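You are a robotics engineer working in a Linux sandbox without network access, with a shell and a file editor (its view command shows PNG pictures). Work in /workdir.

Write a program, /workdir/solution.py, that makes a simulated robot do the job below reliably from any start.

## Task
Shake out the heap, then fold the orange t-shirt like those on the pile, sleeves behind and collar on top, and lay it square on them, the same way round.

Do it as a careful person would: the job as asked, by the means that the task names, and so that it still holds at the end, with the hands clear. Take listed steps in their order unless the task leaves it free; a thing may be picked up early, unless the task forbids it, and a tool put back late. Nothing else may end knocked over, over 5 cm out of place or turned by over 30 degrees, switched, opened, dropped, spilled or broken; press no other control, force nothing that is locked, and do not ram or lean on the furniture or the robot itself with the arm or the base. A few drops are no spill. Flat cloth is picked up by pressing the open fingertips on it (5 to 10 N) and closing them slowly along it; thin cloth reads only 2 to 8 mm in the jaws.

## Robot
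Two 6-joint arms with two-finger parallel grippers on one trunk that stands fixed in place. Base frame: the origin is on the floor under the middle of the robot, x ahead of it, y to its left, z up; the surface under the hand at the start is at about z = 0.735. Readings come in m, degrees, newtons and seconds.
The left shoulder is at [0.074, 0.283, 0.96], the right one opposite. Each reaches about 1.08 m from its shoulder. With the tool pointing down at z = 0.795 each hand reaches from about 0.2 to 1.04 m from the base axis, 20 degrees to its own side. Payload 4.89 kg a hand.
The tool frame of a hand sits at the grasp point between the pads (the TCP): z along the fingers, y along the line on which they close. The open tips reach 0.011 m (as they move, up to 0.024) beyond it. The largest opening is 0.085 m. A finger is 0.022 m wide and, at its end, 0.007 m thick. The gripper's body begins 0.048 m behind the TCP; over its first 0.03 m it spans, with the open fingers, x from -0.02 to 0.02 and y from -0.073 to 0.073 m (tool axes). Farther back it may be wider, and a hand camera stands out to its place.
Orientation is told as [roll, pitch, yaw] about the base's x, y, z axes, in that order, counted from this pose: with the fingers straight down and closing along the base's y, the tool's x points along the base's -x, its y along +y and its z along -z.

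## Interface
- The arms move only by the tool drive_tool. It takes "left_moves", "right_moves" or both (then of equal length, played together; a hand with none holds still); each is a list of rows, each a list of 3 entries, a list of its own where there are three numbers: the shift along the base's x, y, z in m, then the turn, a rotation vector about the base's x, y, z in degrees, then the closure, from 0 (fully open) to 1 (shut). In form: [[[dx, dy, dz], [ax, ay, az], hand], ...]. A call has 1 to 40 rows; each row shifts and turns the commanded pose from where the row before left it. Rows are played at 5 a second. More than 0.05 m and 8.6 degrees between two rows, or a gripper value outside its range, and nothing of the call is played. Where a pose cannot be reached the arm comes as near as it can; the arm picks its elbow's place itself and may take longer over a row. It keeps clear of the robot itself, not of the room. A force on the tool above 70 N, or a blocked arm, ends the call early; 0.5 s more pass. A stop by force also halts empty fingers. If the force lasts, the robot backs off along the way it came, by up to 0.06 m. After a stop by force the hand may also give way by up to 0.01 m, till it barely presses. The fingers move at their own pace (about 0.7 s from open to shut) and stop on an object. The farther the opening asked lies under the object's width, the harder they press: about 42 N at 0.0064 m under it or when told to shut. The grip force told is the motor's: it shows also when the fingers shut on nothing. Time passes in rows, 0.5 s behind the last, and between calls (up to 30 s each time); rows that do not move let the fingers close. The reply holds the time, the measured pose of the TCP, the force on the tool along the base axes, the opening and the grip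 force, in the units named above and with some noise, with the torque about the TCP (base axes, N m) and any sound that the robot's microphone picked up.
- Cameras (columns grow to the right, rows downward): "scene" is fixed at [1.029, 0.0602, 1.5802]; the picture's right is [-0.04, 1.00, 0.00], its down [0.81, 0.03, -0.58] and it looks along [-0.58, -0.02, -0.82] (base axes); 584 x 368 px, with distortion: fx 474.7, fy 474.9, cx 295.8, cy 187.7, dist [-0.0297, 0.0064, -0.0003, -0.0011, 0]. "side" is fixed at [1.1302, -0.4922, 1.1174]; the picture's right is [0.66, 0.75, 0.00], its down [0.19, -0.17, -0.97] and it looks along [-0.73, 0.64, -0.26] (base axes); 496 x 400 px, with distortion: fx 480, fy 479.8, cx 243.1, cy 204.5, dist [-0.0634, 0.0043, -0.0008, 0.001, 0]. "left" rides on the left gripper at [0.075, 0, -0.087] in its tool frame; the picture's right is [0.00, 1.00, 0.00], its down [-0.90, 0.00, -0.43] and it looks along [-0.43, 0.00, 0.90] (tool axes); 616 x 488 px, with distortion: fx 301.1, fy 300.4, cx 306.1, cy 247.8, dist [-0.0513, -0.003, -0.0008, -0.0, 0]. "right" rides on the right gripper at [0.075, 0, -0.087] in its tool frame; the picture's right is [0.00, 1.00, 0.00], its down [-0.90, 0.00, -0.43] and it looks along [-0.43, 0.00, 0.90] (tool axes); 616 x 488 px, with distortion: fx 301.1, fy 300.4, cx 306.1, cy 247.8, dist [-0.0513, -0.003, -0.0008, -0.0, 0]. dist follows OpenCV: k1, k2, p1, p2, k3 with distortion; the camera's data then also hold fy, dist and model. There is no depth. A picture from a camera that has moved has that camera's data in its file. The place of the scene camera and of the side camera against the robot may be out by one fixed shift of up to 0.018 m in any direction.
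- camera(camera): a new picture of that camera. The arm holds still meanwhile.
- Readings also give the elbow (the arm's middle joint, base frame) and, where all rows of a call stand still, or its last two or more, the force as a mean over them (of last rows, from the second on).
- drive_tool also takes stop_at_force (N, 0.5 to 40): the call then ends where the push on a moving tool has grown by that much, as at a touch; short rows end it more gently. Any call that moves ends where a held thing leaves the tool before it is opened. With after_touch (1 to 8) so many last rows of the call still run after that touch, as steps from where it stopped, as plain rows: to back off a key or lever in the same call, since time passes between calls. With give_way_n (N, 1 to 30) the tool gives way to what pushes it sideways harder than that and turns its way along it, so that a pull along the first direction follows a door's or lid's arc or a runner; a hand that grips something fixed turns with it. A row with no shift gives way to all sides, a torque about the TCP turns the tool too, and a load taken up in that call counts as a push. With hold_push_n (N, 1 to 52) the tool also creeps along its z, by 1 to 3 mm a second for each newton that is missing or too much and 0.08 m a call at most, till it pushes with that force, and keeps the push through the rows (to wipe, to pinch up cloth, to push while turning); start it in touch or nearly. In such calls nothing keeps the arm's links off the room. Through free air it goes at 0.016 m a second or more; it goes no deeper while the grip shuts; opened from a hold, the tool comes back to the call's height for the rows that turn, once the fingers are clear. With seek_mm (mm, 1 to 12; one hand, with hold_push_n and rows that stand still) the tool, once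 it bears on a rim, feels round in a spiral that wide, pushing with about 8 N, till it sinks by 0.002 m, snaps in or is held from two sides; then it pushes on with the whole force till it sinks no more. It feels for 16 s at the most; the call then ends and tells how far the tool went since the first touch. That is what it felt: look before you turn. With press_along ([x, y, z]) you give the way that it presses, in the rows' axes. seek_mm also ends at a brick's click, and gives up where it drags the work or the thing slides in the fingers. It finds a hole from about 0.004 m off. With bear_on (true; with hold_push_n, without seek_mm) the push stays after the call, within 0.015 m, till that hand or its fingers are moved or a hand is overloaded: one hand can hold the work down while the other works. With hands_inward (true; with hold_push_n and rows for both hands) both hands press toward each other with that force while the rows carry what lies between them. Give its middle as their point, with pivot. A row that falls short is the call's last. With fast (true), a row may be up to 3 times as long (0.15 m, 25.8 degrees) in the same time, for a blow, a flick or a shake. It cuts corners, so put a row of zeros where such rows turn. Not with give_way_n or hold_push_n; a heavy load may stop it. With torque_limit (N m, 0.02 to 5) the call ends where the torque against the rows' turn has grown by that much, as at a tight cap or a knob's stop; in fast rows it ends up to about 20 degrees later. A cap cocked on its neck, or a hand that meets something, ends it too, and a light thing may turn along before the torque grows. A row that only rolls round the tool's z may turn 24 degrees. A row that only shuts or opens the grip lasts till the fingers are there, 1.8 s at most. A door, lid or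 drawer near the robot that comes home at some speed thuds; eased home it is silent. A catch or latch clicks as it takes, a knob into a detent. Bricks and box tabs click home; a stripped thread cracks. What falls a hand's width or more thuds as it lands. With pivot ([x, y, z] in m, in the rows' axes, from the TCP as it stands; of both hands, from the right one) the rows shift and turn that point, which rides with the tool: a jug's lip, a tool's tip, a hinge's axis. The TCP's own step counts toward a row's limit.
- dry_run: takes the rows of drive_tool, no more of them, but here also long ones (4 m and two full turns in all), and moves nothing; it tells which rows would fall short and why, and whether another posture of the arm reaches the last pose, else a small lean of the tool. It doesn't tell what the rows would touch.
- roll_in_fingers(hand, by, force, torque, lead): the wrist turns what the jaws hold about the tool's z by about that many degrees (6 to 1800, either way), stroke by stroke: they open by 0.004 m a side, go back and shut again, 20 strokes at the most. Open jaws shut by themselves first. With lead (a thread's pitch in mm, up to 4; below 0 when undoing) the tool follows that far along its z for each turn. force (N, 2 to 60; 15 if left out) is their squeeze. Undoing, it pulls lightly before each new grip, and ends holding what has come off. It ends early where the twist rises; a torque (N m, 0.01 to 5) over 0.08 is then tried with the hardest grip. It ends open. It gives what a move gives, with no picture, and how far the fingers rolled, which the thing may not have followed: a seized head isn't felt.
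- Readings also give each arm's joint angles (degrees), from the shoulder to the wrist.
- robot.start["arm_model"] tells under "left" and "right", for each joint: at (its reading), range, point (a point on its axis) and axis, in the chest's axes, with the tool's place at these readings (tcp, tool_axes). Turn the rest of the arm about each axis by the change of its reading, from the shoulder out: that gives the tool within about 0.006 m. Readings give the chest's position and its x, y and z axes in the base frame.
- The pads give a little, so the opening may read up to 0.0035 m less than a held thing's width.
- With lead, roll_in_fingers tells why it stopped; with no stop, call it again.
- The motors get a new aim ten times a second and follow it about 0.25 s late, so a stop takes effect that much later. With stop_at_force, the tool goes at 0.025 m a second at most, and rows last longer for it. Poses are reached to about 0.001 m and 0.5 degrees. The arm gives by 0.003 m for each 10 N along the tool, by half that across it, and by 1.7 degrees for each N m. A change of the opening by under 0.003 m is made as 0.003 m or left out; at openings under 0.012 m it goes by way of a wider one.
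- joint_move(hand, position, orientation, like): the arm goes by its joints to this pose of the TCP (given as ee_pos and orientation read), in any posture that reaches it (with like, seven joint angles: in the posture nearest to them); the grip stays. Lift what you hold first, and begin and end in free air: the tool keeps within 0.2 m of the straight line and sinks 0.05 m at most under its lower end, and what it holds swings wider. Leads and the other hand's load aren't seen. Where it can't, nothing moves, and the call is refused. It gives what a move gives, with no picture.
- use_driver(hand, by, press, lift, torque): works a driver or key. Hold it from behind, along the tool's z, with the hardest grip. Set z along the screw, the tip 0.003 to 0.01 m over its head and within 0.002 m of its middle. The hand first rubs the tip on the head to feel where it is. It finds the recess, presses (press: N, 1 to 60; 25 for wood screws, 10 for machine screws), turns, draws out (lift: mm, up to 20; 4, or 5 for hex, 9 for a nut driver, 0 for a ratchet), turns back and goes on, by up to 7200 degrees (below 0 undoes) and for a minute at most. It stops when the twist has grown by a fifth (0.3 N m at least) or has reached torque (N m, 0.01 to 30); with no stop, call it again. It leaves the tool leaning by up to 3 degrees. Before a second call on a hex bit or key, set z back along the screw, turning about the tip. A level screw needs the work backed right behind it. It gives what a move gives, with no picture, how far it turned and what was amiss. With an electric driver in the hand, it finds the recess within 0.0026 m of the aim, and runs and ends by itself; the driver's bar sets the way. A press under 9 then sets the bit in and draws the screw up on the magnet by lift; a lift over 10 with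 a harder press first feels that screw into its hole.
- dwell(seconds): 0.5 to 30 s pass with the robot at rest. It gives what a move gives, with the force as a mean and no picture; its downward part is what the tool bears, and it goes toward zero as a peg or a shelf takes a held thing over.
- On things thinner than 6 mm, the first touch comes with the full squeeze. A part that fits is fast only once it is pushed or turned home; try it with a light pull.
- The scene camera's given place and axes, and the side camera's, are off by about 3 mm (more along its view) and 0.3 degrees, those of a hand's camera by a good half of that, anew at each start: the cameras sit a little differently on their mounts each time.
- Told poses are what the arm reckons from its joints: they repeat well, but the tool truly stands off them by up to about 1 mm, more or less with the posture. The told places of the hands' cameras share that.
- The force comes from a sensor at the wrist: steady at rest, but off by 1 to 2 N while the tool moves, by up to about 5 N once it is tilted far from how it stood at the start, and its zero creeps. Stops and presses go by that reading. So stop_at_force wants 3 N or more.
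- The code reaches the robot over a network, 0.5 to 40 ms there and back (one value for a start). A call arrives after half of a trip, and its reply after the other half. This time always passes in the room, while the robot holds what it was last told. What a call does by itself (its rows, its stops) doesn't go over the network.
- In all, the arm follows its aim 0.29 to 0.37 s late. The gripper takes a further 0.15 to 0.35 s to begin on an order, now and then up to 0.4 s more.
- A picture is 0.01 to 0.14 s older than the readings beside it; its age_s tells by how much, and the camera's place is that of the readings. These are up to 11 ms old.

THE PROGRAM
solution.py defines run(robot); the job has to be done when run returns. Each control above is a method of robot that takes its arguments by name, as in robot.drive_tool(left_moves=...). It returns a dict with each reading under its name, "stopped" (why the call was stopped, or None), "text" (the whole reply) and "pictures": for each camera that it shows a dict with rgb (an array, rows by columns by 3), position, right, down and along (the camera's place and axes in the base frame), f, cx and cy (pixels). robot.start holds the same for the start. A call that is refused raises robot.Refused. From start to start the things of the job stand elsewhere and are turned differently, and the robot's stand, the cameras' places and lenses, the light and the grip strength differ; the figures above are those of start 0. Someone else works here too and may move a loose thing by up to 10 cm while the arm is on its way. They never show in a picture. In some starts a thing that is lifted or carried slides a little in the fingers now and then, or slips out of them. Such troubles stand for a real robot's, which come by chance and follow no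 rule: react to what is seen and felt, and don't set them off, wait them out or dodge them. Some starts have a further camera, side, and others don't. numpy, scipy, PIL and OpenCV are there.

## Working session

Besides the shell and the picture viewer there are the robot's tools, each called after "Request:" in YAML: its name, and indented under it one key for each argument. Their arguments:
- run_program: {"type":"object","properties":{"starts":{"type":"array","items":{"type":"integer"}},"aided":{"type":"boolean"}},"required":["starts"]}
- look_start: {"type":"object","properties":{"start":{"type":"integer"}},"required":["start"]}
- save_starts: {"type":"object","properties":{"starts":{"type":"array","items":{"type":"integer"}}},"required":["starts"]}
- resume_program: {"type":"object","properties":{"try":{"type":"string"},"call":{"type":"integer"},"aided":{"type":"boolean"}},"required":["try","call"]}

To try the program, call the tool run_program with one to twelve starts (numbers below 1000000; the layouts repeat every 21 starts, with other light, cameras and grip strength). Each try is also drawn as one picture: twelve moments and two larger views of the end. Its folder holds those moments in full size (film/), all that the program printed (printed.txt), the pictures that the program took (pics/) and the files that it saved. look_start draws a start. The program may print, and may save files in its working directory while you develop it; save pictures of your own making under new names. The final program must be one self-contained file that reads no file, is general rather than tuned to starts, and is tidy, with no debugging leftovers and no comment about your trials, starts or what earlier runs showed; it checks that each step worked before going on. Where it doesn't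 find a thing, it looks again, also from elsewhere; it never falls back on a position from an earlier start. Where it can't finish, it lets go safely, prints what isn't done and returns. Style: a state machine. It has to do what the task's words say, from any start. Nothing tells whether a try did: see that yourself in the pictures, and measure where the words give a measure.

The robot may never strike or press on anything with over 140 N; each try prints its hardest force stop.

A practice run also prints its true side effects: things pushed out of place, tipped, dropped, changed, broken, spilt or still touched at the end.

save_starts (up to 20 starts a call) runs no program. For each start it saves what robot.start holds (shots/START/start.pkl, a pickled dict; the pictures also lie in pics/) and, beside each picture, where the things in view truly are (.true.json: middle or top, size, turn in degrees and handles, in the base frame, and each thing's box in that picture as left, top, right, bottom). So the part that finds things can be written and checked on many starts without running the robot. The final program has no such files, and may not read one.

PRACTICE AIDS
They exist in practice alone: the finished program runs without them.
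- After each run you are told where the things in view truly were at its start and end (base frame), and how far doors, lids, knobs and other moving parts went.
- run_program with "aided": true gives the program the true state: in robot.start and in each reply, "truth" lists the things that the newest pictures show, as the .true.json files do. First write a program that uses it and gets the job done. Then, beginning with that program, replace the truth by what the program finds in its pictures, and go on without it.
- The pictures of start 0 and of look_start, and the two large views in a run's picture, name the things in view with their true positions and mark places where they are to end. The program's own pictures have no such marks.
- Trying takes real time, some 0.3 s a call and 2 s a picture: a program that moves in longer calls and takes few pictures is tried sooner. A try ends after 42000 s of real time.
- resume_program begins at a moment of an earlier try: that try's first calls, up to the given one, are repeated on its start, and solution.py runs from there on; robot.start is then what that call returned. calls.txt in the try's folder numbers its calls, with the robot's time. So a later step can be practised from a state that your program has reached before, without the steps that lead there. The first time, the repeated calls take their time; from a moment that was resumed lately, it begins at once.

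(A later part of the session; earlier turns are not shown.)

```bash
cd /workdir; ls; ls runs runs/*/ | head -100; wc -l src/* dev/*
```

```text
__pycache__
dev
pics
runs
shots
solution.py
src
start0
runs:
002_start0
003_start0
003_start2
003_start6
004_start6
005_start6
006_start6
007_start6
008_start6
009_start21
009_start22
009_start23
009_start24
009_start25
009_start26
009_start27
009_start28
009_start29
009_start30
010_start0
010_start5
010_start6

runs/002_start0/:
calls.txt
film
film.png
pics
printed.txt
solution.py

runs/003_start0/:
calls.txt
film
film.png
pics
printed.txt
solution.py

runs/003_start2/:
calls.txt
film
film.png
pics
printed.txt
solution.py

runs/003_start6/:
calls.txt
film
film.png
pics
printed.txt
solution.py

runs/004_start6/:
calls.txt
film
film.png
pics
printed.txt
solution.py

runs/005_start6/:
calls.txt
film
film.png
pics
printed.txt
solution.py

runs/006_start6/:
calls.txt
film
film.png
pics
printed.txt
solution.py

runs/007_start6/:
calls.txt
film
film.png
pics
printed.txt
solution.py

runs/008_start6/:
calls.txt
film
film.png
pics
printed.txt
solution.py

runs/009_start21/:
calls.txt
film
film.png
      37 src/a_head.py
     230 src/b_see.py
     183 src/c_move.py
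     286 src/d_job.py
      78 dev/base.py
       9 dev/crop.py
      18 dev/e1.py
      30 dev/e2.py
      23 dev/e3.py
      26 dev/e4.py
      27 dev/e5.py
      27 dev/e6.py
      45 dev/e7.py
      10 dev/e8.py
      20 dev/geo.py
      37 dev/hook.py
       3 dev/last.sh
       3 dev/mk.sh
      12 dev/mont.py
    9789 dev/o.png
    6081 dev/o1.png
    7902 dev/o2.png
      16 dev/ov.py
      19 dev/sheet.py
   12658 dev/sheet_left.png
   11217 dev/sheet_right.png
   11714 dev/sheet_scene.png
   12461 dev/sheet_side.png
      17 dev/t1.py
      12 dev/t2.py
      13 dev/t3.py
      27 dev/t4.py
      13 dev/t5.py
      28 dev/t6.py
      15 dev/t7.py
      18 dev/t8.py
       6 dev/t9.py
   73110 total
```

```bash
cd /workdir; cat src/a_head.py src/b_see.py
```

```text
"""Shake out the orange t-shirt, fold it like those on the pile and lay it on them."""
from enum import Enum, auto
from itertools import combinations

import cv2
import numpy as np
from scipy import ndimage
from scipy.spatial import cKDTree
from scipy.spatial.transform import Rotation

HANDS = ("left", "right")
OPEN = 0.0852
TABLE_Z = 0.735
PILE_Z = TABLE_Z + 0.042
SHIRT_LENGTH, SHIRT_WIDTH = 0.435, 0.322
FOLDED_LENGTH, FOLDED_WIDTH = 0.222, 0.185


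def unit(vector):
    return np.asarray(vector, float) / np.linalg.norm(vector)


def left_of(u):
    return np.array([-u[1], u[0]])


def heading(u):
    return np.degrees(np.arctan2(u[1], u[0]))


def direction(degrees):
    return np.array([np.cos(np.radians(degrees)), np.sin(np.radians(degrees))])


def wrapped(degrees, period=360):
    return (degrees + period / 2) % period - period / 2


# ---------------------------------------------------------------- seeing

CELL = 0.002
ORIGIN = np.array([0.1, -1.1])
GRID = np.stack(np.mgrid[0:550, 0:950], axis=-1) * CELL + ORIGIN


def cells(points):
    """Row and column indices of table points in a plan view."""
    index = np.round((np.asarray(points) - ORIGIN) / CELL).astype(int)
    return (np.clip(index[..., 0], 0, GRID.shape[0] - 1),
            np.clip(index[..., 1], 0, GRID.shape[1] - 1))


def morph(mask, operation, radius):
    size = 2 * int(round(radius / CELL)) + 1
    disc = cv2.getStructuringElement(cv2.MORPH_ELLIPSE, (size, size))
    return cv2.morphologyEx(mask.astype(np.uint8), operation, disc) > 0


def largest(mask):
    """The largest patch of a mask, without holes."""
    labels, count = ndimage.label(mask)
    if not count:
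        return mask
    return ndimage.binary_fill_holes(labels == 1 + np.argmax(np.bincount(labels.ravel())[1:]))


def normals_of(line, span=1):
    """Unit normals along a line of points, to the right of its course."""
    course = np.roll(line, -span, axis=0) - np.roll(line, span, axis=0)
    return course[:, ::-1] * [1, -1] / (np.linalg.norm(course, axis=1, keepdims=True) + 1e-9)


class Plan:
    """A hand camera's picture, redrawn as seen from straight above for things at height z."""

    def __init__(self, picture, z, opening=OPEN):
        ray = np.dstack([GRID, np.full(GRID.shape[:2], z)]) - picture["position"]
        depth = np.maximum(ray @ picture["along"], 1e-3)
        x = np.clip(ray @ picture["right"] / depth, -1.5, 1.5)
        y = np.clip(ray @ picture["down"] / depth, -1.5, 1.5)
        k1, k2, p1, p2, k3 = picture.get("dist", np.zeros(5))
        r2 = x * x + y * y
        radial = 1 + r2 * (k1 + r2 * (k2 + r2 * k3))
        column = x * radial + 2 * p1 * x * y + p2 * (r2 + 2 * x * x)
        row = y * radial + p1 * (r2 + 2 * y * y) + 2 * p2 * x * y
        column = (column * picture["f"] + picture["cx"]).astype(np.float32)
        row = (row * picture.get("fy", picture["f"]) + picture["cy"]).astype(np.float32)
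        rgb = cv2.GaussianBlur(np.asarray(picture["rgb"], np.float32), (0, 0), 0.8)
        self.rgb = cv2.remap(rgb, column, row, cv2.INTER_LINEAR, borderMode=cv2.BORDER_REPLICATE)
        finger_row = 0.11 if opening > 0.08 else 0.05
        behind_fingers = (y > 0.6) | ((y > finger_row) & (np.abs(x) > 8 * opening / 2 - 0.07))
        self.seen = ((column > 1) & (column < rgb.shape[1] - 2) & (row > 1) & (row < rgb.shape[0] - 2)
                     & (r2 < 2.2) & ~behind_fingers)
        log = np.log(self.rgb + 4)
        self.warmth = log[..., 0] - log[..., 2]
        self.orange = self.warmth + 0.4 * log[..., 0]
        self.warm = self.seen & (self.warmth > 0.15) & (log[..., 1] - log[..., 2] > 0.06)

    def table_edge(self, axis, band, span, covered):
        """Where the wood ends along an axis, going from span[0] to span[1]; None if not in view."""
        along = np.arange(span[0], span[1], CELL * np.sign(span[1] - span[0]))
        points = np.stack(np.meshgrid(along, np.arange(*band, CELL), indexing="ij"), axis=-1)
        index = cells(points[..., ::-1] if axis else points)
        ignored = ~self.seen[index] | covered[index] | (self.warmth[index] < -0.2)
        profile = np.ma.median(np.ma.masked_where(ignored, self.warmth[index]), axis=1)
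        drop = np.ma.filled(profile[:-8] - profile[8:], 0)
        steep = np.flatnonzero(drop > max(0.12, 0.6 * drop.max()))
        return along[steep[0] + 6] if len(steep) else None

    def shirt(self):
        """The patch that is clearly more orange than the wood around it, or None."""
        if self.warm.sum() < 5000:
            return None
        smooth = np.where(self.warm, cv2.GaussianBlur(self.orange, (0, 0), 3), 0)
        level = np.sort(smooth[self.warm])[-1500]
        if level - np.percentile(self.orange[self.warm], 35) < 0.25:
            return None
        mask = largest(smooth > level - 0.12)
        for _ in range(3):
            wood = (self.warm & ~morph(mask, cv2.MORPH_DILATE, 0.012)).astype(np.float32)
            share = cv2.blur(wood, (101, 101))
            ground = np.where(share > 0.02, cv2.blur(self.orange * wood, (101, 101)) / (share + 1e-6),
                              np.median(self.orange[wood > 0]))
            cloth = self.seen & (self.orange > (ground + np.median(self.orange[mask])) / 2)
            labels = ndimage.label(morph(cloth, cv2.MORPH_OPEN, CELL))[0]
            mask = largest(np.isin(labels, labels[mask]) & (labels > 0))
            if mask.sum() * CELL ** 2 < 0.01:
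                return None
        return Patch(mask, self)

    def pile(self):
        """The blue top of the pile, or None."""
        blue = self.seen & (self.warmth < -0.25)
        if blue.sum() * CELL ** 2 < 0.008:
            return None
        blue = self.seen & (self.warmth < 0.45 * np.median(self.warmth[blue]))
        return Patch(largest(morph(blue, cv2.MORPH_OPEN, CELL)), self)

    def confirms(self, patch, spot, radius):
        """Whether the shirt's outline around a spot is still where an earlier view had it."""
        near = np.linalg.norm(patch.outline - spot, axis=1) < radius
        inside = cells((patch.outline - 0.008 * patch.normals)[near])
        outside = cells((patch.outline + 0.008 * patch.normals)[near])
        usable = self.seen[inside] & self.seen[outside] & self.warm[inside]
        step = (self.orange[inside] - self.orange[outside])[usable]
        return len(step) < 10 or np.mean(step > 0.15) > 0.55


class Patch:
    """A thing's area in a plan view."""

    def __init__(self, mask, plan):
        self.mask, self.plan = mask, plan
        self.points = GRID[mask]
        self.centre = self.points.mean(axis=0)
        self.area = len(self.points) * CELL ** 2
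        contours = cv2.findContours(mask.astype(np.uint8), cv2.RETR_EXTERNAL, cv2.CHAIN_APPROX_NONE)[0]
        line = max(contours, key=len)[:, 0, ::-1] * CELL + ORIGIN
        normals = normals_of(line, 3)
        normals *= np.sign(np.sum(normals * (line - self.centre)))
        true_edge = morph(plan.seen, cv2.MORPH_ERODE, 0.004)[cells(line)]
        self.whole = true_edge.mean() > 0.995
        self.outline, self.normals = (line + normals * CELL / 2)[true_edge], normals[true_edge]

    def inward(self, point, radius=0.025):
        """The direction from a point of the outline into the cloth."""
        near = self.points[np.linalg.norm(self.points - point, axis=1) < radius]
        return unit(near.mean(axis=0) - point)

    def rim(self, start, way):
        """Where the patch ends, going from a point within it."""
        offset = self.points - start
        ahead = np.sort(offset[np.abs(offset @ left_of(way)) < 0.008] @ way)
        return start + way * (ahead[-4] + CELL / 2 if len(ahead) > 4 else 0)

    def extent(self, origin, u):
        """Least and greatest offsets from an origin, as rows of (along u, to its left)."""
        offset = (self.outline - origin) @ np.column_stack([u, left_of(u)])
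        return np.percentile(offset, [0.5, 99.5], axis=0)

    def corners(self):
        hull = cv2.convexHull(self.outline.astype(np.float32))
        return cv2.approxPolyDP(hull, 0.006, True)[:, 0].astype(float)

    def print_area(self):
        """How much of the pale print on the shirt's front shows."""
        plan, inner = self.plan, morph(self.mask, cv2.MORPH_ERODE, 0.008)
        pale = (plan.warmth < 0.5 * np.median(plan.warmth[inner])) & (
            plan.rgb[..., 1] > 1.2 * np.median(plan.rgb[..., 1][inner]))
        return (pale & inner).sum() * CELL ** 2


def outline(half):
    """Points and outward normals all round a symmetric shape, from the corners of its left half."""
    half = np.array(half, float)
    corners = np.vstack([half, half[-2::-1] * [1, -1]])
    run = np.r_[0, np.cumsum(np.linalg.norm(np.diff(corners, axis=0), axis=1))]
    steps = np.arange(0, run[-1], 0.004)
    line = np.column_stack([np.interp(steps, run, corners[:, k]) for k in (0, 1)])
    return np.hstack([line, normals_of(line)])


# Shapes as (toward the collar, to the left): the shirt from its neck points, the pile from its middle.
SHIRT = outline([(-0.015, 0), (-0.011, 0.035), (0, 0.052), (-0.045, 0.135), (-0.11, 0.243), (-0.18, 0.2),
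                 (-0.177, 0.16), (-SHIRT_LENGTH, SHIRT_WIDTH / 2), (-SHIRT_LENGTH, 0)])
PILE = outline([(0.096, 0), (0.099, 0.025), (0.107, 0.049), (0.095, 0.066), (0.086, 0.09), (0, 0.088),
                (-0.101, 0.082), (-0.107, 0.06), (-0.11, 0)])


class Fit:
    """A shape laid on a patch's outline; error is their mean distance, capped point by point."""

    def __init__(self, patch, shape, origin, u, weight=1.0):
        self.patch, self.shape = patch, shape
        self.origin, self.u = np.array(origin, float), unit(u)
        tree = cKDTree(np.hstack([patch.outline, 0.01 * patch.normals]))
        for slack in np.geomspace(0.03, 0.004, 14):
            axes = np.vstack([self.u, left_of(self.u)])
            points, normals = self.origin + shape[:, :2] @ axes, shape[:, 2:] @ axes
            gap = patch.outline[tree.query(np.hstack([points, 0.01 * normals]))[1]] - points
            distance = np.linalg.norm(gap, axis=1)
            seen = patch.plan.seen[cells(points)]
            trust = weight * seen / (1 + (distance / slack) ** 2)
            pivot = np.average(points, axis=0, weights=trust + 1e-9)
            arm = points - pivot
            lever = np.column_stack([normals, arm[:, 0] * normals[:, 1] - arm[:, 1] * normals[:, 0]])
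            step = np.linalg.solve((lever.T * trust) @ lever + np.diag([0.5, 0.5, 0.01]),
                                   (lever.T * trust) @ np.sum(gap * normals, axis=1))
            turn = Rotation.from_rotvec([0, 0, step[2]]).as_matrix()[:2, :2]
            self.origin, self.u = pivot + step[:2] + turn @ (self.origin - pivot), turn @ self.u
        self.v = left_of(self.u)
        self.error = np.where(seen, np.minimum(distance, 0.03), 0.005).mean()

    def at(self, along, across):
        return self.origin + along * self.u + across * self.v

    def near(self, along, across):
        """A point of the shape, placed by the stretch of outline around it."""
        weight = np.exp(-np.sum((self.shape[:, :2] - [along, across]) ** 2, axis=1) / (2 * 0.07 ** 2))
        return Fit(self.patch, self.shape, self.origin, self.u, weight).at(along, across)


def best(fits):
    return min(fits, key=lambda fit: fit.error, default=None)


def fit_pile(patch):
    return best(Fit(patch, PILE, patch.centre, direction(angle)) for angle in range(0, 360, 30))


def fit_flat(patch):
    """The whole outline of the shirt lying open."""
    ways = (direction(angle) for angle in range(0, 360, 30))
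    return best(Fit(patch, SHIRT, patch.centre + 0.215 * u, u) for u in ways)


def fit_hem(patch):
    """The hem with the lower part of both side seams, or None."""
    shape = SHIRT[SHIRT[:, 0] < 0.13 - SHIRT_LENGTH]
    fits = []
    for a, b in combinations(patch.corners(), 2):
        if abs(np.linalg.norm(a - b) - SHIRT_WIDTH) < 0.06:
            u = left_of(unit(a - b))
            u = u * np.sign(u @ (patch.centre - a) + 1e-9)
            fits.append(Fit(patch, shape, (a + b) / 2 + SHIRT_LENGTH * u, u))
    fit = best(fits)
    return fit if fit and fit.error < 0.0055 else None
```

```bash
cd /workdir; cat src/c_move.py src/d_job.py; cat dev/hook.py dev/mk.sh
```

```text
# ---------------------------------------------------------------- moving

SHOULDER = {"left": np.array([0.06, 0.42, 0.96]), "right": np.array([0.06, -0.42, 0.96])}
SIDE = {"left": 1, "right": -1}
TIP = 0.024  # how far the shut fingertips reach beyond the TCP
LEANS = np.stack(np.mgrid[-60:61:2, -60:61:2], axis=-1).reshape(-1, 2).astype(float)


class Trouble(Exception):
    """A step did not go as planned."""


def other(hand):
    return HANDS[1 - HANDS.index(hand)]


def leaning(lean):
    """The turn that points the fingers from straight down toward `lean`, by its length in degrees."""
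    lean = np.asarray(lean, float)
    return Rotation.from_rotvec(np.stack([lean[..., 1], -lean[..., 0], 0 * lean[..., 0]], -1), degrees=True)


def in_reach(hand, tip, lean=(0, 0)):
    """Whether the arm is neither stretched out nor folded onto its own base."""
    fingers = leaning(lean).apply([0, 0, -1])
    wrist = tip - (TIP + 0.242) * fingers - SHOULDER[hand]
    radius = np.linalg.norm(wrist[..., :2], axis=-1)
    angle = np.arctan2(wrist[..., 1], wrist[..., 0]) + SIDE[hand] * np.arcsin(0.133 / np.maximum(radius, 0.14))
    out = np.stack([np.cos(angle), np.sin(angle), 0 * angle], axis=-1)
    link = np.cross(np.cross([0, 0, 1], out), fingers)
    forearm_end = wrist + 0.1 * link / np.linalg.norm(link, axis=-1, keepdims=True)
    return (np.hypot(np.sum(forearm_end * out, axis=-1), forearm_end[..., 2]) < 0.803) & (radius > 0.275)


def reaching_lean(hand, tip, lean=(0, 0), easy=None, only=False):
    """The lean nearest to the wanted one that is in reach; leaning along `easy` counts little."""
    change = LEANS
    cost = np.sum(change ** 2, axis=1)
    if easy is not None and only:
        change = np.arange(-34, 35, 2.0)[:, None] * easy
        cost = np.sum(change ** 2, axis=1)
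    elif easy is not None:
        cost = cost - 0.85 * np.maximum(change @ easy, 0) ** 2
    leans = change + lean
    good = in_reach(hand, tip, leans) & (np.linalg.norm(leans, axis=1) <= 62)
    if not good.any():
        raise Trouble(f"the {hand} hand cannot reach {np.round(tip, 2)}")
    return leans[good][np.argmin(cost[good])]


def pose(hand, spot, height, yaw, lean=(0, 0), easy=None):
    """The TCP's place and turn that put the shut fingertips at a height over a spot of the table."""
    tip = np.array([*spot, TABLE_Z + height])
    turn = leaning(reaching_lean(hand, tip, lean, easy)) * Rotation.from_euler("z", yaw, degrees=True)
    return tip + turn.apply([0, 0, TIP]), turn


def closing_yaw(way, near):
    """The yaw, within a quarter turn of `near`, at which the fingers close along `way`."""
    return near + wrapped(heading(way) - 90 - near, 180)


def finger_reach(opening):
    """How far the fingertips reach beyond the TCP at an opening."""
    return np.sqrt(0.0571 ** 2 - (opening / 2 - 0.0052) ** 2) - 0.0322


class Leg:
    """A straight piece of a path: where the hands go, and optionally their opening."""

    def __init__(self, poses=None, opening=None, step=0.048, rows=1):
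        self.poses, self.opening, self.step, self.rows = poses or {}, opening, step, rows


class Pinch:
    """Where and how one hand takes up flat cloth."""

    def __init__(self, hand, spot, yaw, opening, floor=0.0):
        self.hand, self.spot, self.yaw, self.opening = hand, np.array(spot), yaw, opening
        tip = np.array([*spot, TABLE_Z + floor + 0.03])
        self.lean = reaching_lean(hand, tip, easy=direction(yaw), only=True)
        self.turn = leaning(self.lean) * Rotation.from_euler("z", yaw, degrees=True)
        tilt = np.radians(np.linalg.norm(self.lean))
        self.place = np.array([*spot, TABLE_Z + floor + finger_reach(opening) * np.cos(tilt) + 0.011 * np.sin(tilt)])

    def above(self, height):
        return self.place + self.turn.apply([0, 0, height]), self.turn


def over(pinches, height):
    return Leg({p.hand: p.above(height) for p in pinches}, opening=pinches[0].opening)


class Arms:
    """Both arms, driven along legs."""

    def __init__(self, robot):
        self.robot, self.reading = robot, robot.start
        self.aim = {hand: self.measured(hand) for hand in HANDS}
        self.opening = {hand: self.reading[hand + "_opening"] for hand in HANDS}
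        self.holding = []

    def measured(self, hand):
        turn = Rotation.from_euler("xyz", self.reading[hand + "_orientation"], degrees=True)
        return np.array(self.reading[hand + "_ee_pos"], float), turn

    def tip(self, hand):
        place, turn = self.aim[hand]
        return place - turn.apply([0, 0, TIP])

    def rows(self, legs, whole=False):
        """The rows for each hand that the legs move, and the aims and openings after them."""
        hands = [hand for hand in HANDS if any(hand in leg.poses for leg in legs)]
        aim, opening, rows = dict(self.aim), dict(self.opening), {hand: [] for hand in hands}
        for leg in legs:
            goal = {**aim, **leg.poses}
            shifts = {hand: goal[hand][0] - aim[hand][0] for hand in hands}
            turns = {hand: (goal[hand][1] * aim[hand][1].inv()).as_rotvec(degrees=True) for hand in hands}
            count = 1 if whole else int(np.ceil(max(
                leg.rows, *(np.linalg.norm(shift) / leg.step for shift in shifts.values()),
                *(np.linalg.norm(turn) / 8.4 for turn in turns.values()))))
            for hand in hands:
                if leg.opening is not None and hand in leg.poses:
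                    opening[hand] = leg.opening
                closure = float(np.clip(1 - opening[hand] / OPEN, 0, 1))
                rows[hand] += [[(shifts[hand] / count).tolist(), (turns[hand] / count).tolist(), closure]] * count
            aim = goal
        return rows, aim, opening

    def can(self, legs):
        """Whether the arms can follow the legs without meeting the robot or their limits."""
        rows = self.rows(legs, whole=True)[0]
        text = self.robot.dry_run(**{hand + "_moves": rows[hand] for hand in rows})["text"]
        return "fall short" not in text

    def go(self, *legs, **options):
        """Follow the legs; anything but an asked-for touch that ends them early is trouble."""
        rows, aim, self.opening = self.rows(legs)
        for first in range(0, len(next(iter(rows.values()))), 40):
            moves = {hand + "_moves": rows[hand][first:first + 40] for hand in rows}
            self.reading = self.robot.drive_tool(**moves, **options)
            short = "out of reach" in self.reading["text"]
            if self.reading["stopped"] or short:
                aim = {**self.aim, **{hand: self.measured(hand) for hand in rows}}
                break
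        self.aim = aim
        for hand in self.holding:
            if self.reading[hand + "_opening"] < 0.0008:
                raise Trouble(f"the {hand} hand holds no cloth")
        if short or (self.reading["stopped"] and "stop_at_force" not in options):
            raise Trouble(f"a move ended early ({self.reading['stopped'] or 'out of reach'})")

    def shifted(self, hands, shift):
        return {hand: (self.aim[hand][0] + shift, self.aim[hand][1]) for hand in hands}

    def view(self, hand, z):
        picture = self.robot.camera(camera=hand)["pictures"][hand]
        return Plan(picture, z, self.opening[hand])

    def take(self, pinches):
        """From just above the cloth: press the open fingertips on it and close them along it."""
        hands = [p.hand for p in pinches]
        rest = {hand: self.reading[hand + "_force"][2] for hand in hands}
        self.go(over(pinches, 0.008), over(pinches, 0.0))
        for _ in range(4):
            push = {hand: self.reading[hand + "_force"][2] - rest[hand] for hand in hands}
            if max(push.values()) > 40:
                raise Trouble("the fingers met something thick")
            if all(3 < force < 10 for force in push.values()):
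                break
            self.go(Leg({hand: self.shifted([hand], [0, 0, (push[hand] - 6.5) / 3500])[hand] for hand in hands}))
        rise = finger_reach(0) - finger_reach(pinches[0].opening)
        self.go(Leg(self.shifted(hands, [0, 0, rise]), opening=0.0, rows=4))
        self.holding = hands

    def release(self, away=None, opening=0.024):
        """Open a little, and draw the fingers back along themselves and on upward."""
        hands, self.holding = self.holding, []
        back = {hand: (self.aim[hand][0] + [*(np.zeros(2) if away is None else 0.02 * away), 0.04], self.aim[hand][1])
                for hand in hands}
        self.go(Leg(self.shifted(hands, 0), opening=opening, rows=2), Leg(back))


# ---------------------------------------------------------------- the job

class State(Enum):
    SURVEY = auto()
    INSPECT = auto()
    SHAKE_OUT = auto()
    SPREAD = auto()
    FOLD_RIGHT = auto()
    FOLD_LEFT = auto()
    STACK = auto()
    CHECK = auto()
    LET_GO = auto()
    DONE = auto()
    GIVE_UP = auto()


X, Y = np.eye(2)


class Job:
    def __init__(self, robot):
        self.robot, self.arms = robot, Arms(robot)
        self.hem_x = self.lane_y = None   # where the open shirt is to lie
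        self.shirt = self.fit = self.pile = None
        self.lays = 0

    def run(self):
        steps = {State.SURVEY: self.survey, State.INSPECT: self.inspect, State.SHAKE_OUT: self.shake_out,
                 State.SPREAD: self.spread, State.FOLD_RIGHT: self.fold_right, State.FOLD_LEFT: self.fold_left,
                 State.STACK: self.stack, State.CHECK: self.check, State.LET_GO: self.let_go}
        state = self.first
        while state not in (State.DONE, State.GIVE_UP):
            note(state.name)
            try:
                state = steps[state]()
            except (Trouble, self.robot.Refused) as trouble:
                print(f"{state.name}: {trouble}")
                state = State.GIVE_UP

    first = State.SURVEY

    # ---- looking

    def look_pose(self, hand, spot, height):
        """The hand's camera over a spot, with the fingers out of the way of the picture."""
        return pose(hand, spot + 0.045 * X, height, 0, lean=-12 * X, easy=X)

    def parked(self, hand):
        return pose(hand, [0.52, SIDE[hand] * 0.42], 0.32, 0)

    def look_at(self, spot, height, z, hand=None):
        hand = hand or ("left" if spot[1] > -0.05 else "right")
        arms = self.arms
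        clear = {h: pose(h, arms.tip(h)[:2], max(arms.tip(h)[2] - TABLE_Z, 0.14), self.yaw(h)) for h in HANDS
                 if arms.tip(h)[2] < TABLE_Z + 0.13}
        goal = {hand: self.look_pose(hand, spot, height), other(hand): self.parked(other(hand))}
        rise = [Leg(clear)] if clear else []
        arms.go(*self.choose(lambda legs: legs, [
            rise + [Leg(goal, OPEN)],
            rise + [Leg({other(hand): goal[other(hand)]}, OPEN), Leg(goal, OPEN)],
            rise + [Leg({hand: self.parked(hand)}, OPEN), Leg({other(hand): goal[other(hand)]}, OPEN), Leg(goal, OPEN)]]))
        return arms.view(hand, z)

    def yaw(self, hand):
        return heading(self.arms.aim[hand][1].apply([1, 0, 0]))

    def find_shirt(self, spot, height=0.45):
        """The whole shirt from above; where it is not at the spot, look from other places."""
        places = [spot, np.array([0.6, 0.2]), np.array([0.6, -0.3]), np.array([0.72, 0.0])]
        for _ in range(6):
            shirt = self.look_at(places.pop(0), height, TABLE_Z + 0.004).shirt()
            if shirt and shirt.whole:
                return shirt
            if shirt:
                places.insert(0, np.clip(shirt.centre, [0.4, -0.6], [0.8, 0.4]))
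            if not places:
                break
            height = 0.5
        raise Trouble("the whole shirt is not to be seen")

    def choose(self, plan, options):
        """The first option whose plan the arms can follow."""
        for option in options:
            try:
                legs = plan(option)
            except Trouble:
                continue
            if self.arms.can(legs):
                return option
        raise Trouble("the arms cannot make the move")

    def take(self, pinches, radius=0.3):
        """Go over the pinches, see that the shirt has not been moved meanwhile, and take it."""
        self.arms.go(*self.approach(pinches))
        for p in pinches:
            if not self.arms.view(p.hand, TABLE_Z + 0.004).confirms(self.shirt, p.spot, radius):
                raise Trouble("the shirt has been moved")
        self.arms.take(pinches)

    def approach(self, pinches):
        return [over(pinches, 0.15), over(pinches, 0.07)]

    # ---- states

    def survey(self):
        """Find the table's edges, the pile and the heap, and choose a free lane for folding."""
        self.arms.go(Leg({"left": self.look_pose("left", np.array([0.56, 0.15]), 0.48),
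                          "right": self.look_pose("right", np.array([0.47, -0.35]), 0.48)}, OPEN))
        left, right = (self.arms.view(hand, TABLE_Z) for hand in HANDS)
        sightings = [shirt for shirt in (left.shirt(), right.shirt()) if shirt]
        covered = np.any([shirt.mask for shirt in sightings] + [left.seen & False], axis=0)
        near_edge = right.table_edge(0, (-0.5, 0.1), (0.55, 0.12), covered) or 0.25
        left_edge = left.table_edge(1, (0.42, 0.8), (0.1, 0.75), covered) or 0.6
        pile = self.arms.view("right", PILE_Z - 0.007).pile()
        self.pile = fit_pile(pile)
        self.hem_x = max(near_edge + 0.035, 0.34)
        self.lane_y = max(min(0.0, left_edge - 0.26), pile.outline[:, 1].max() + 0.28)
        self.where = max(sightings, key=lambda shirt: shirt.area).centre if sightings else np.array([0.62, 0.0])
        self.height = 0.3
        note("edges", near_edge, left_edge, "lane", self.hem_x, self.lane_y, "pile", self.pile.origin, heading(self.pile.u))
        return State.INSPECT

    def middle(self):
        return np.array([self.hem_x + SHIRT_LENGTH / 2, self.lane_y])

    def inspect(self):
        """Look at the shirt and decide what it needs next."""
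        self.shirt = shirt = self.find_shirt(self.where, self.height)
        self.where, self.height = self.middle(), 0.45
        self.fit = fit_flat(shirt)
        hem = fit_hem(shirt)
        front_up = shirt.print_area() > 0.0015
        note("area", shirt.area, "flat", self.fit.error, heading(self.fit.u), "hem", hem and hem.error, "print", shirt.print_area())
        if self.fit.error < 0.008 and front_up and abs(heading(self.fit.u)) < 20:
            return State.FOLD_RIGHT
        self.lays += 1
        if self.lays > 3:
            raise Trouble("the shirt does not come to lie open")
        self.fit = hem
        return State.SPREAD if hem else State.SHAKE_OUT

    def pair(self, middle, across, height, yaws, **lean):
        """Both hands at a height, the left one at +across from a middle and the right one at -across."""
        return {hand: pose(hand, middle + SIDE[hand] * across, height, yaws[hand], **lean) for hand in HANDS}

    def shake_out(self):
        """Take the heap by its two farthest corners, stretch it, shake it and draw it over the table."""
        shirt, arms = self.shirt, self.arms
        corners = max(combinations(shirt.corners(), 2), key=lambda pair: np.linalg.norm(pair[0] - pair[1]))
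        corners = sorted(corners, key=lambda corner: -corner @ direction(60))
        swing = heading(corners[0] - corners[1]) - 90
        pinches = []
        for hand, corner in zip(HANDS, corners):
            way = shirt.inward(corner)
            pinches.append(Pinch(hand, corner + 0.012 * way, closing_yaw(way, swing), 0.042))
        yaws = {p.hand: p.yaw - swing for p in pinches}
        self.take(pinches, 0.04)

        def held(x, height, span, **leg):
            return Leg(self.pair(np.array([x, self.lane_y]), span / 2 * Y, height, yaws, easy=X), **leg)

        x = self.hem_x + 0.17
        span = max(np.linalg.norm(pinches[0].spot - pinches[1].spot), 0.27)
        arms.go(Leg({p.hand: pose(p.hand, p.spot, 0.18, p.yaw) for p in pinches}), held(x, 0.52, span))
        arms.go(held(x, 0.52, 0.62, step=0.02), stop_at_force=4)
        span = arms.tip("left")[1] - arms.tip("right")[1] - 0.015
        note("span", span)
        arms.go(*(held(x + reach, 0.52, span, step=0.15) for reach in (0, 0.09, -0.05, 0.09, -0.05, 0)), fast=True)
        arms.go(held(self.hem_x + 0.04, 0.46, span), Leg(rows=2), held(self.hem_x + 0.05, 0.41, span),
                held(self.hem_x + 0.42, 0.04, span - 0.01))
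        arms.release()
        return State.INSPECT

    def spread(self):
        """Hang the shirt by its hem corners and draw it over the table, front up and collar away."""
        hem, arms = self.fit, self.arms
        swing = heading(hem.u)
        pinches = []
        for hand in HANDS:
            corner = hem.near(-SHIRT_LENGTH, SIDE[hand] * SHIRT_WIDTH / 2)
            if hand == "left":
                spot = self.shirt.rim(corner - SIDE[hand] * 0.011 * hem.v + 0.03 * hem.u, -hem.u) + 0.006 * hem.u
                pinches.append(Pinch(hand, spot, swing - SIDE[hand] * 90, 0.03))
            else:
                spot = corner - SIDE[hand] * 0.008 * hem.v + 0.008 * hem.u
                pinches.append(Pinch(hand, spot, swing + SIDE[hand] * 45, 0.03))
        yaws = {p.hand: p.yaw - swing for p in pinches}
        span = np.linalg.norm(pinches[0].spot - pinches[1].spot) - 0.002
        self.take(pinches)

        def held(reach, height):
            return Leg(self.pair(np.array([self.hem_x + 0.02 + reach, self.lane_y]), span / 2 * Y, height, yaws, easy=X))

        arms.go(held(0.2, 0.2), held(0.33, 0.4), held(0.46, 0.47), Leg(rows=3))
        arms.go(held(0.45, 0.41), held(0.3, 0.27), held(0.04, 0.04), held(0.0, 0.02))
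        arms.release(opening=0.04)
        return State.INSPECT

    def fold_under(self, side, offsets, lifts, pull):
        """Lift the shirt along a fold line so that its side hangs, and lay it down on that side."""
        fit, shirt = self.fit, self.shirt
        out = side * fit.v
        shoulder = shirt.rim(fit.near(0, 0) - 0.06 * fit.u + offsets[0] * out, fit.u) - 0.014 * fit.u
        corner = fit.near(-SHIRT_LENGTH, side * SHIRT_WIDTH / 2)
        hem = shirt.rim(corner - (SHIRT_WIDTH / 2 - offsets[1]) * out + 0.05 * fit.u, -fit.u) + 0.015 * fit.u
        yaw = heading(fit.u)

        def plan(option):
            far, roll = option
            pinches = [Pinch(far, shoulder, yaw, 0.035), Pinch(other(far), hem, yaw, 0.035)]

            def held(inward, heights, share, step):
                return Leg({p.hand: pose(p.hand, p.spot - d * out, h, yaw, p.lean - share * roll * out, easy=fit.u)
                            for p, d, h in zip(pinches, np.broadcast_to(inward, 2), np.broadcast_to(heights, 2))},
                           step=step)

            return pinches, [held(0.3 * lifts, 0.5 * lifts, 0.3, 0.04), held(0.95 * lifts, lifts, 0.7, 0.04), Leg(),
                             held((0.07, 0.06), (0.09, 0.08), 0.85, 0.03), held(0.01, 0.03, 1, 0.03),
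                             held(-pull, (0.016, 0.014), 1, 0.03)]

        def rehearsal(option):
            pinches, legs = plan(option)
            return self.approach(pinches) + [over(pinches, 0.003)] + legs

        nearer = sorted(HANDS, key=lambda hand: np.linalg.norm(shoulder + 0.05 * out - SHOULDER[hand][:2]))
        option = self.choose(rehearsal, [(far, roll) for roll in (35, 25, 12) for far in nearer])
        note("option", option)
        pinches, legs = plan(option)
        self.take(pinches)
        self.arms.go(*legs)
        self.arms.release(out)

    def refit(self, shape):
        """Look at the shirt again and find the part of its outline that is not folded away."""
        self.shirt = self.find_shirt(self.fit.at(-SHIRT_LENGTH / 2, 0))
        self.fit = best(Fit(self.shirt, shape, self.fit.at(0, shift), self.fit.u) for shift in (-0.05, 0, 0.05))
        note("fit", self.fit.error, self.fit.origin, heading(self.fit.u), "extent", self.shirt.extent(self.fit.origin, self.fit.u).T)

    def fold_right(self):
        self.fold_under(-1, (0.085, 0.080), np.array([0.17, 0.12]), 0.035)
        self.refit(SHIRT[SHIRT[:, 1] > -0.065])
        return State.FOLD_LEFT

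    def fold_left(self):
        self.fold_under(1, (0.096, 0.090), np.array([0.135, 0.11]), 0.008)
        half = FOLDED_WIDTH / 2
        self.refit(outline([(-0.015, 0), (-0.011, 0.035), (0, 0.052), (-0.02, half), (-SHIRT_LENGTH, half), (-SHIRT_LENGTH, 0)]))
        return State.STACK

    def stack(self):
        """Lift the strip by its middle so that it hangs in two, and lay it on the pile, collar up."""
        fit, arms = self.fit, self.arms
        fold = fit.near(0, 0) - 0.232 * fit.u
        edges = [self.shirt.rim(fold, SIDE[hand] * fit.v) for hand in HANDS]
        middle, across = np.mean(edges, axis=0), np.linalg.norm(edges[0] - edges[1]) / 2 - 0.017
        pinches = [Pinch(hand, middle + SIDE[hand] * across * fit.v, heading(fit.u) - SIDE[hand] * 90, 0.04, 0.001)
                   for hand in HANDS]

        def held(spot, u, height, lean=0, step=0.048):
            yaws = {hand: heading(u) - SIDE[hand] * 90 for hand in HANDS}
            return Leg(self.pair(spot, across * left_of(u), height, yaws, lean=lean * u, easy=u), step=step)

        def on_pile(along, height, lean, step=0.03):
            return held(self.pile.at(along, 0), self.pile.u, PILE_Z - TABLE_Z + height, lean, step)

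        self.take(pinches)
        arms.go(held(middle + 0.01 * fit.u, fit.u, 0.1), held(middle, fit.u, 0.29), on_pile(0.125, 0.24, 0, 0.04), Leg(rows=2))
        for hand in HANDS:
            arms.view(hand, PILE_Z - 0.007)
        arms.go(on_pile(0.12, 0.21, 0), on_pile(0.01, 0.115, 15), on_pile(-0.07, 0.04, 30), on_pile(-0.095, 0.018, 35))
        arms.release(-self.pile.u, 0.03)
        return State.CHECK

    def check(self):
        packet = self.look_at(self.pile.origin, 0.34, PILE_Z + 0.015, "right").shirt()
        note("packet", packet.extent(self.pile.origin, self.pile.u).T, packet.area, packet.print_area())
        return State.DONE

    def let_go(self):
        return State.GIVE_UP


def run(robot):
    Job(robot).run()


# ---- development only
import time as _time, pickle as _pickle
np.set_printoptions(precision=3, suppress=True, linewidth=200)
_log = open('log.txt', 'a')
def note(*a):
    print(*[round(float(x), 4) if isinstance(x, (float, np.floating)) else x for x in a], file=_log, flush=True)
class _Spy:
    def __init__(s, r):
        s.r = r; s.start = r.start; s.Refused = r.Refused; s.n = 0
    def drive_tool(s, **kw):
        t = _time.time(); L = s.r.drive_tool(**kw); s.n += 1
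        hs = [h for h in HANDS if h + '_moves' in kw]
        extra = [l for l in L['text'].split('\n') if ':' not in l[:22] and 'joints allow' not in l]
        note(' #%d t=%.1f r%.0f' % (s.n, L['clock'], _time.time() - t), *[f"{h[0]}{np.array(L[h+'_ee_pos'])}{np.round(L[h+'_orientation']).astype(int)} Fz{L[h+'_force'][2]} o{L[h+'_opening']*1000:.1f} g{L[h+'_gripper_force']:.0f}" for h in hs], L['stopped'] or '', *extra)
        if SNAP and any(kw[h + '_moves'][-1][2] == 1 for h in hs) and L[hs[0] + '_ee_pos'][2] > 0.764:
            s.snap()
        return L
    def snap(s):
        for c in ('side', 'scene'):
            if c in s.start['pictures'] or c == 'scene': s.camera(camera=c, quiet=True)
    def camera(s, quiet=False, **kw):
        L = s.r.camera(**kw); s.n += 1
        for t in L.get('truth') or []:
            if 'orange' in t['name'] and not quiet: note('   truth', {k: v for k, v in t.items() if k in ('top_z', 'own_corners', 'lies_open', 'neck')})
        return L
    def dry_run(s, **kw):
        L = s.r.dry_run(**kw); s.n += 1
        if 'fall short' in L['text']: note('   dry', L['text'][:260].replace('\n', ' | '))
        return L
    def __getattr__(s, k): return getattr(s.r, k)
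SNAP = True
def run(robot):
    spy = _Spy(robot); job = Job(spy)
    if 'setup' in globals(): setup(job)
    job.run(); spy.snap()
#!/bin/bash
# mk.sh [extra files]: development build
cd /workdir; cat src/a_head.py src/b_see.py src/c_move.py src/d_job.py dev/hook.py "$@" > solution.py; python3 -m py_compile solution.py; date
```

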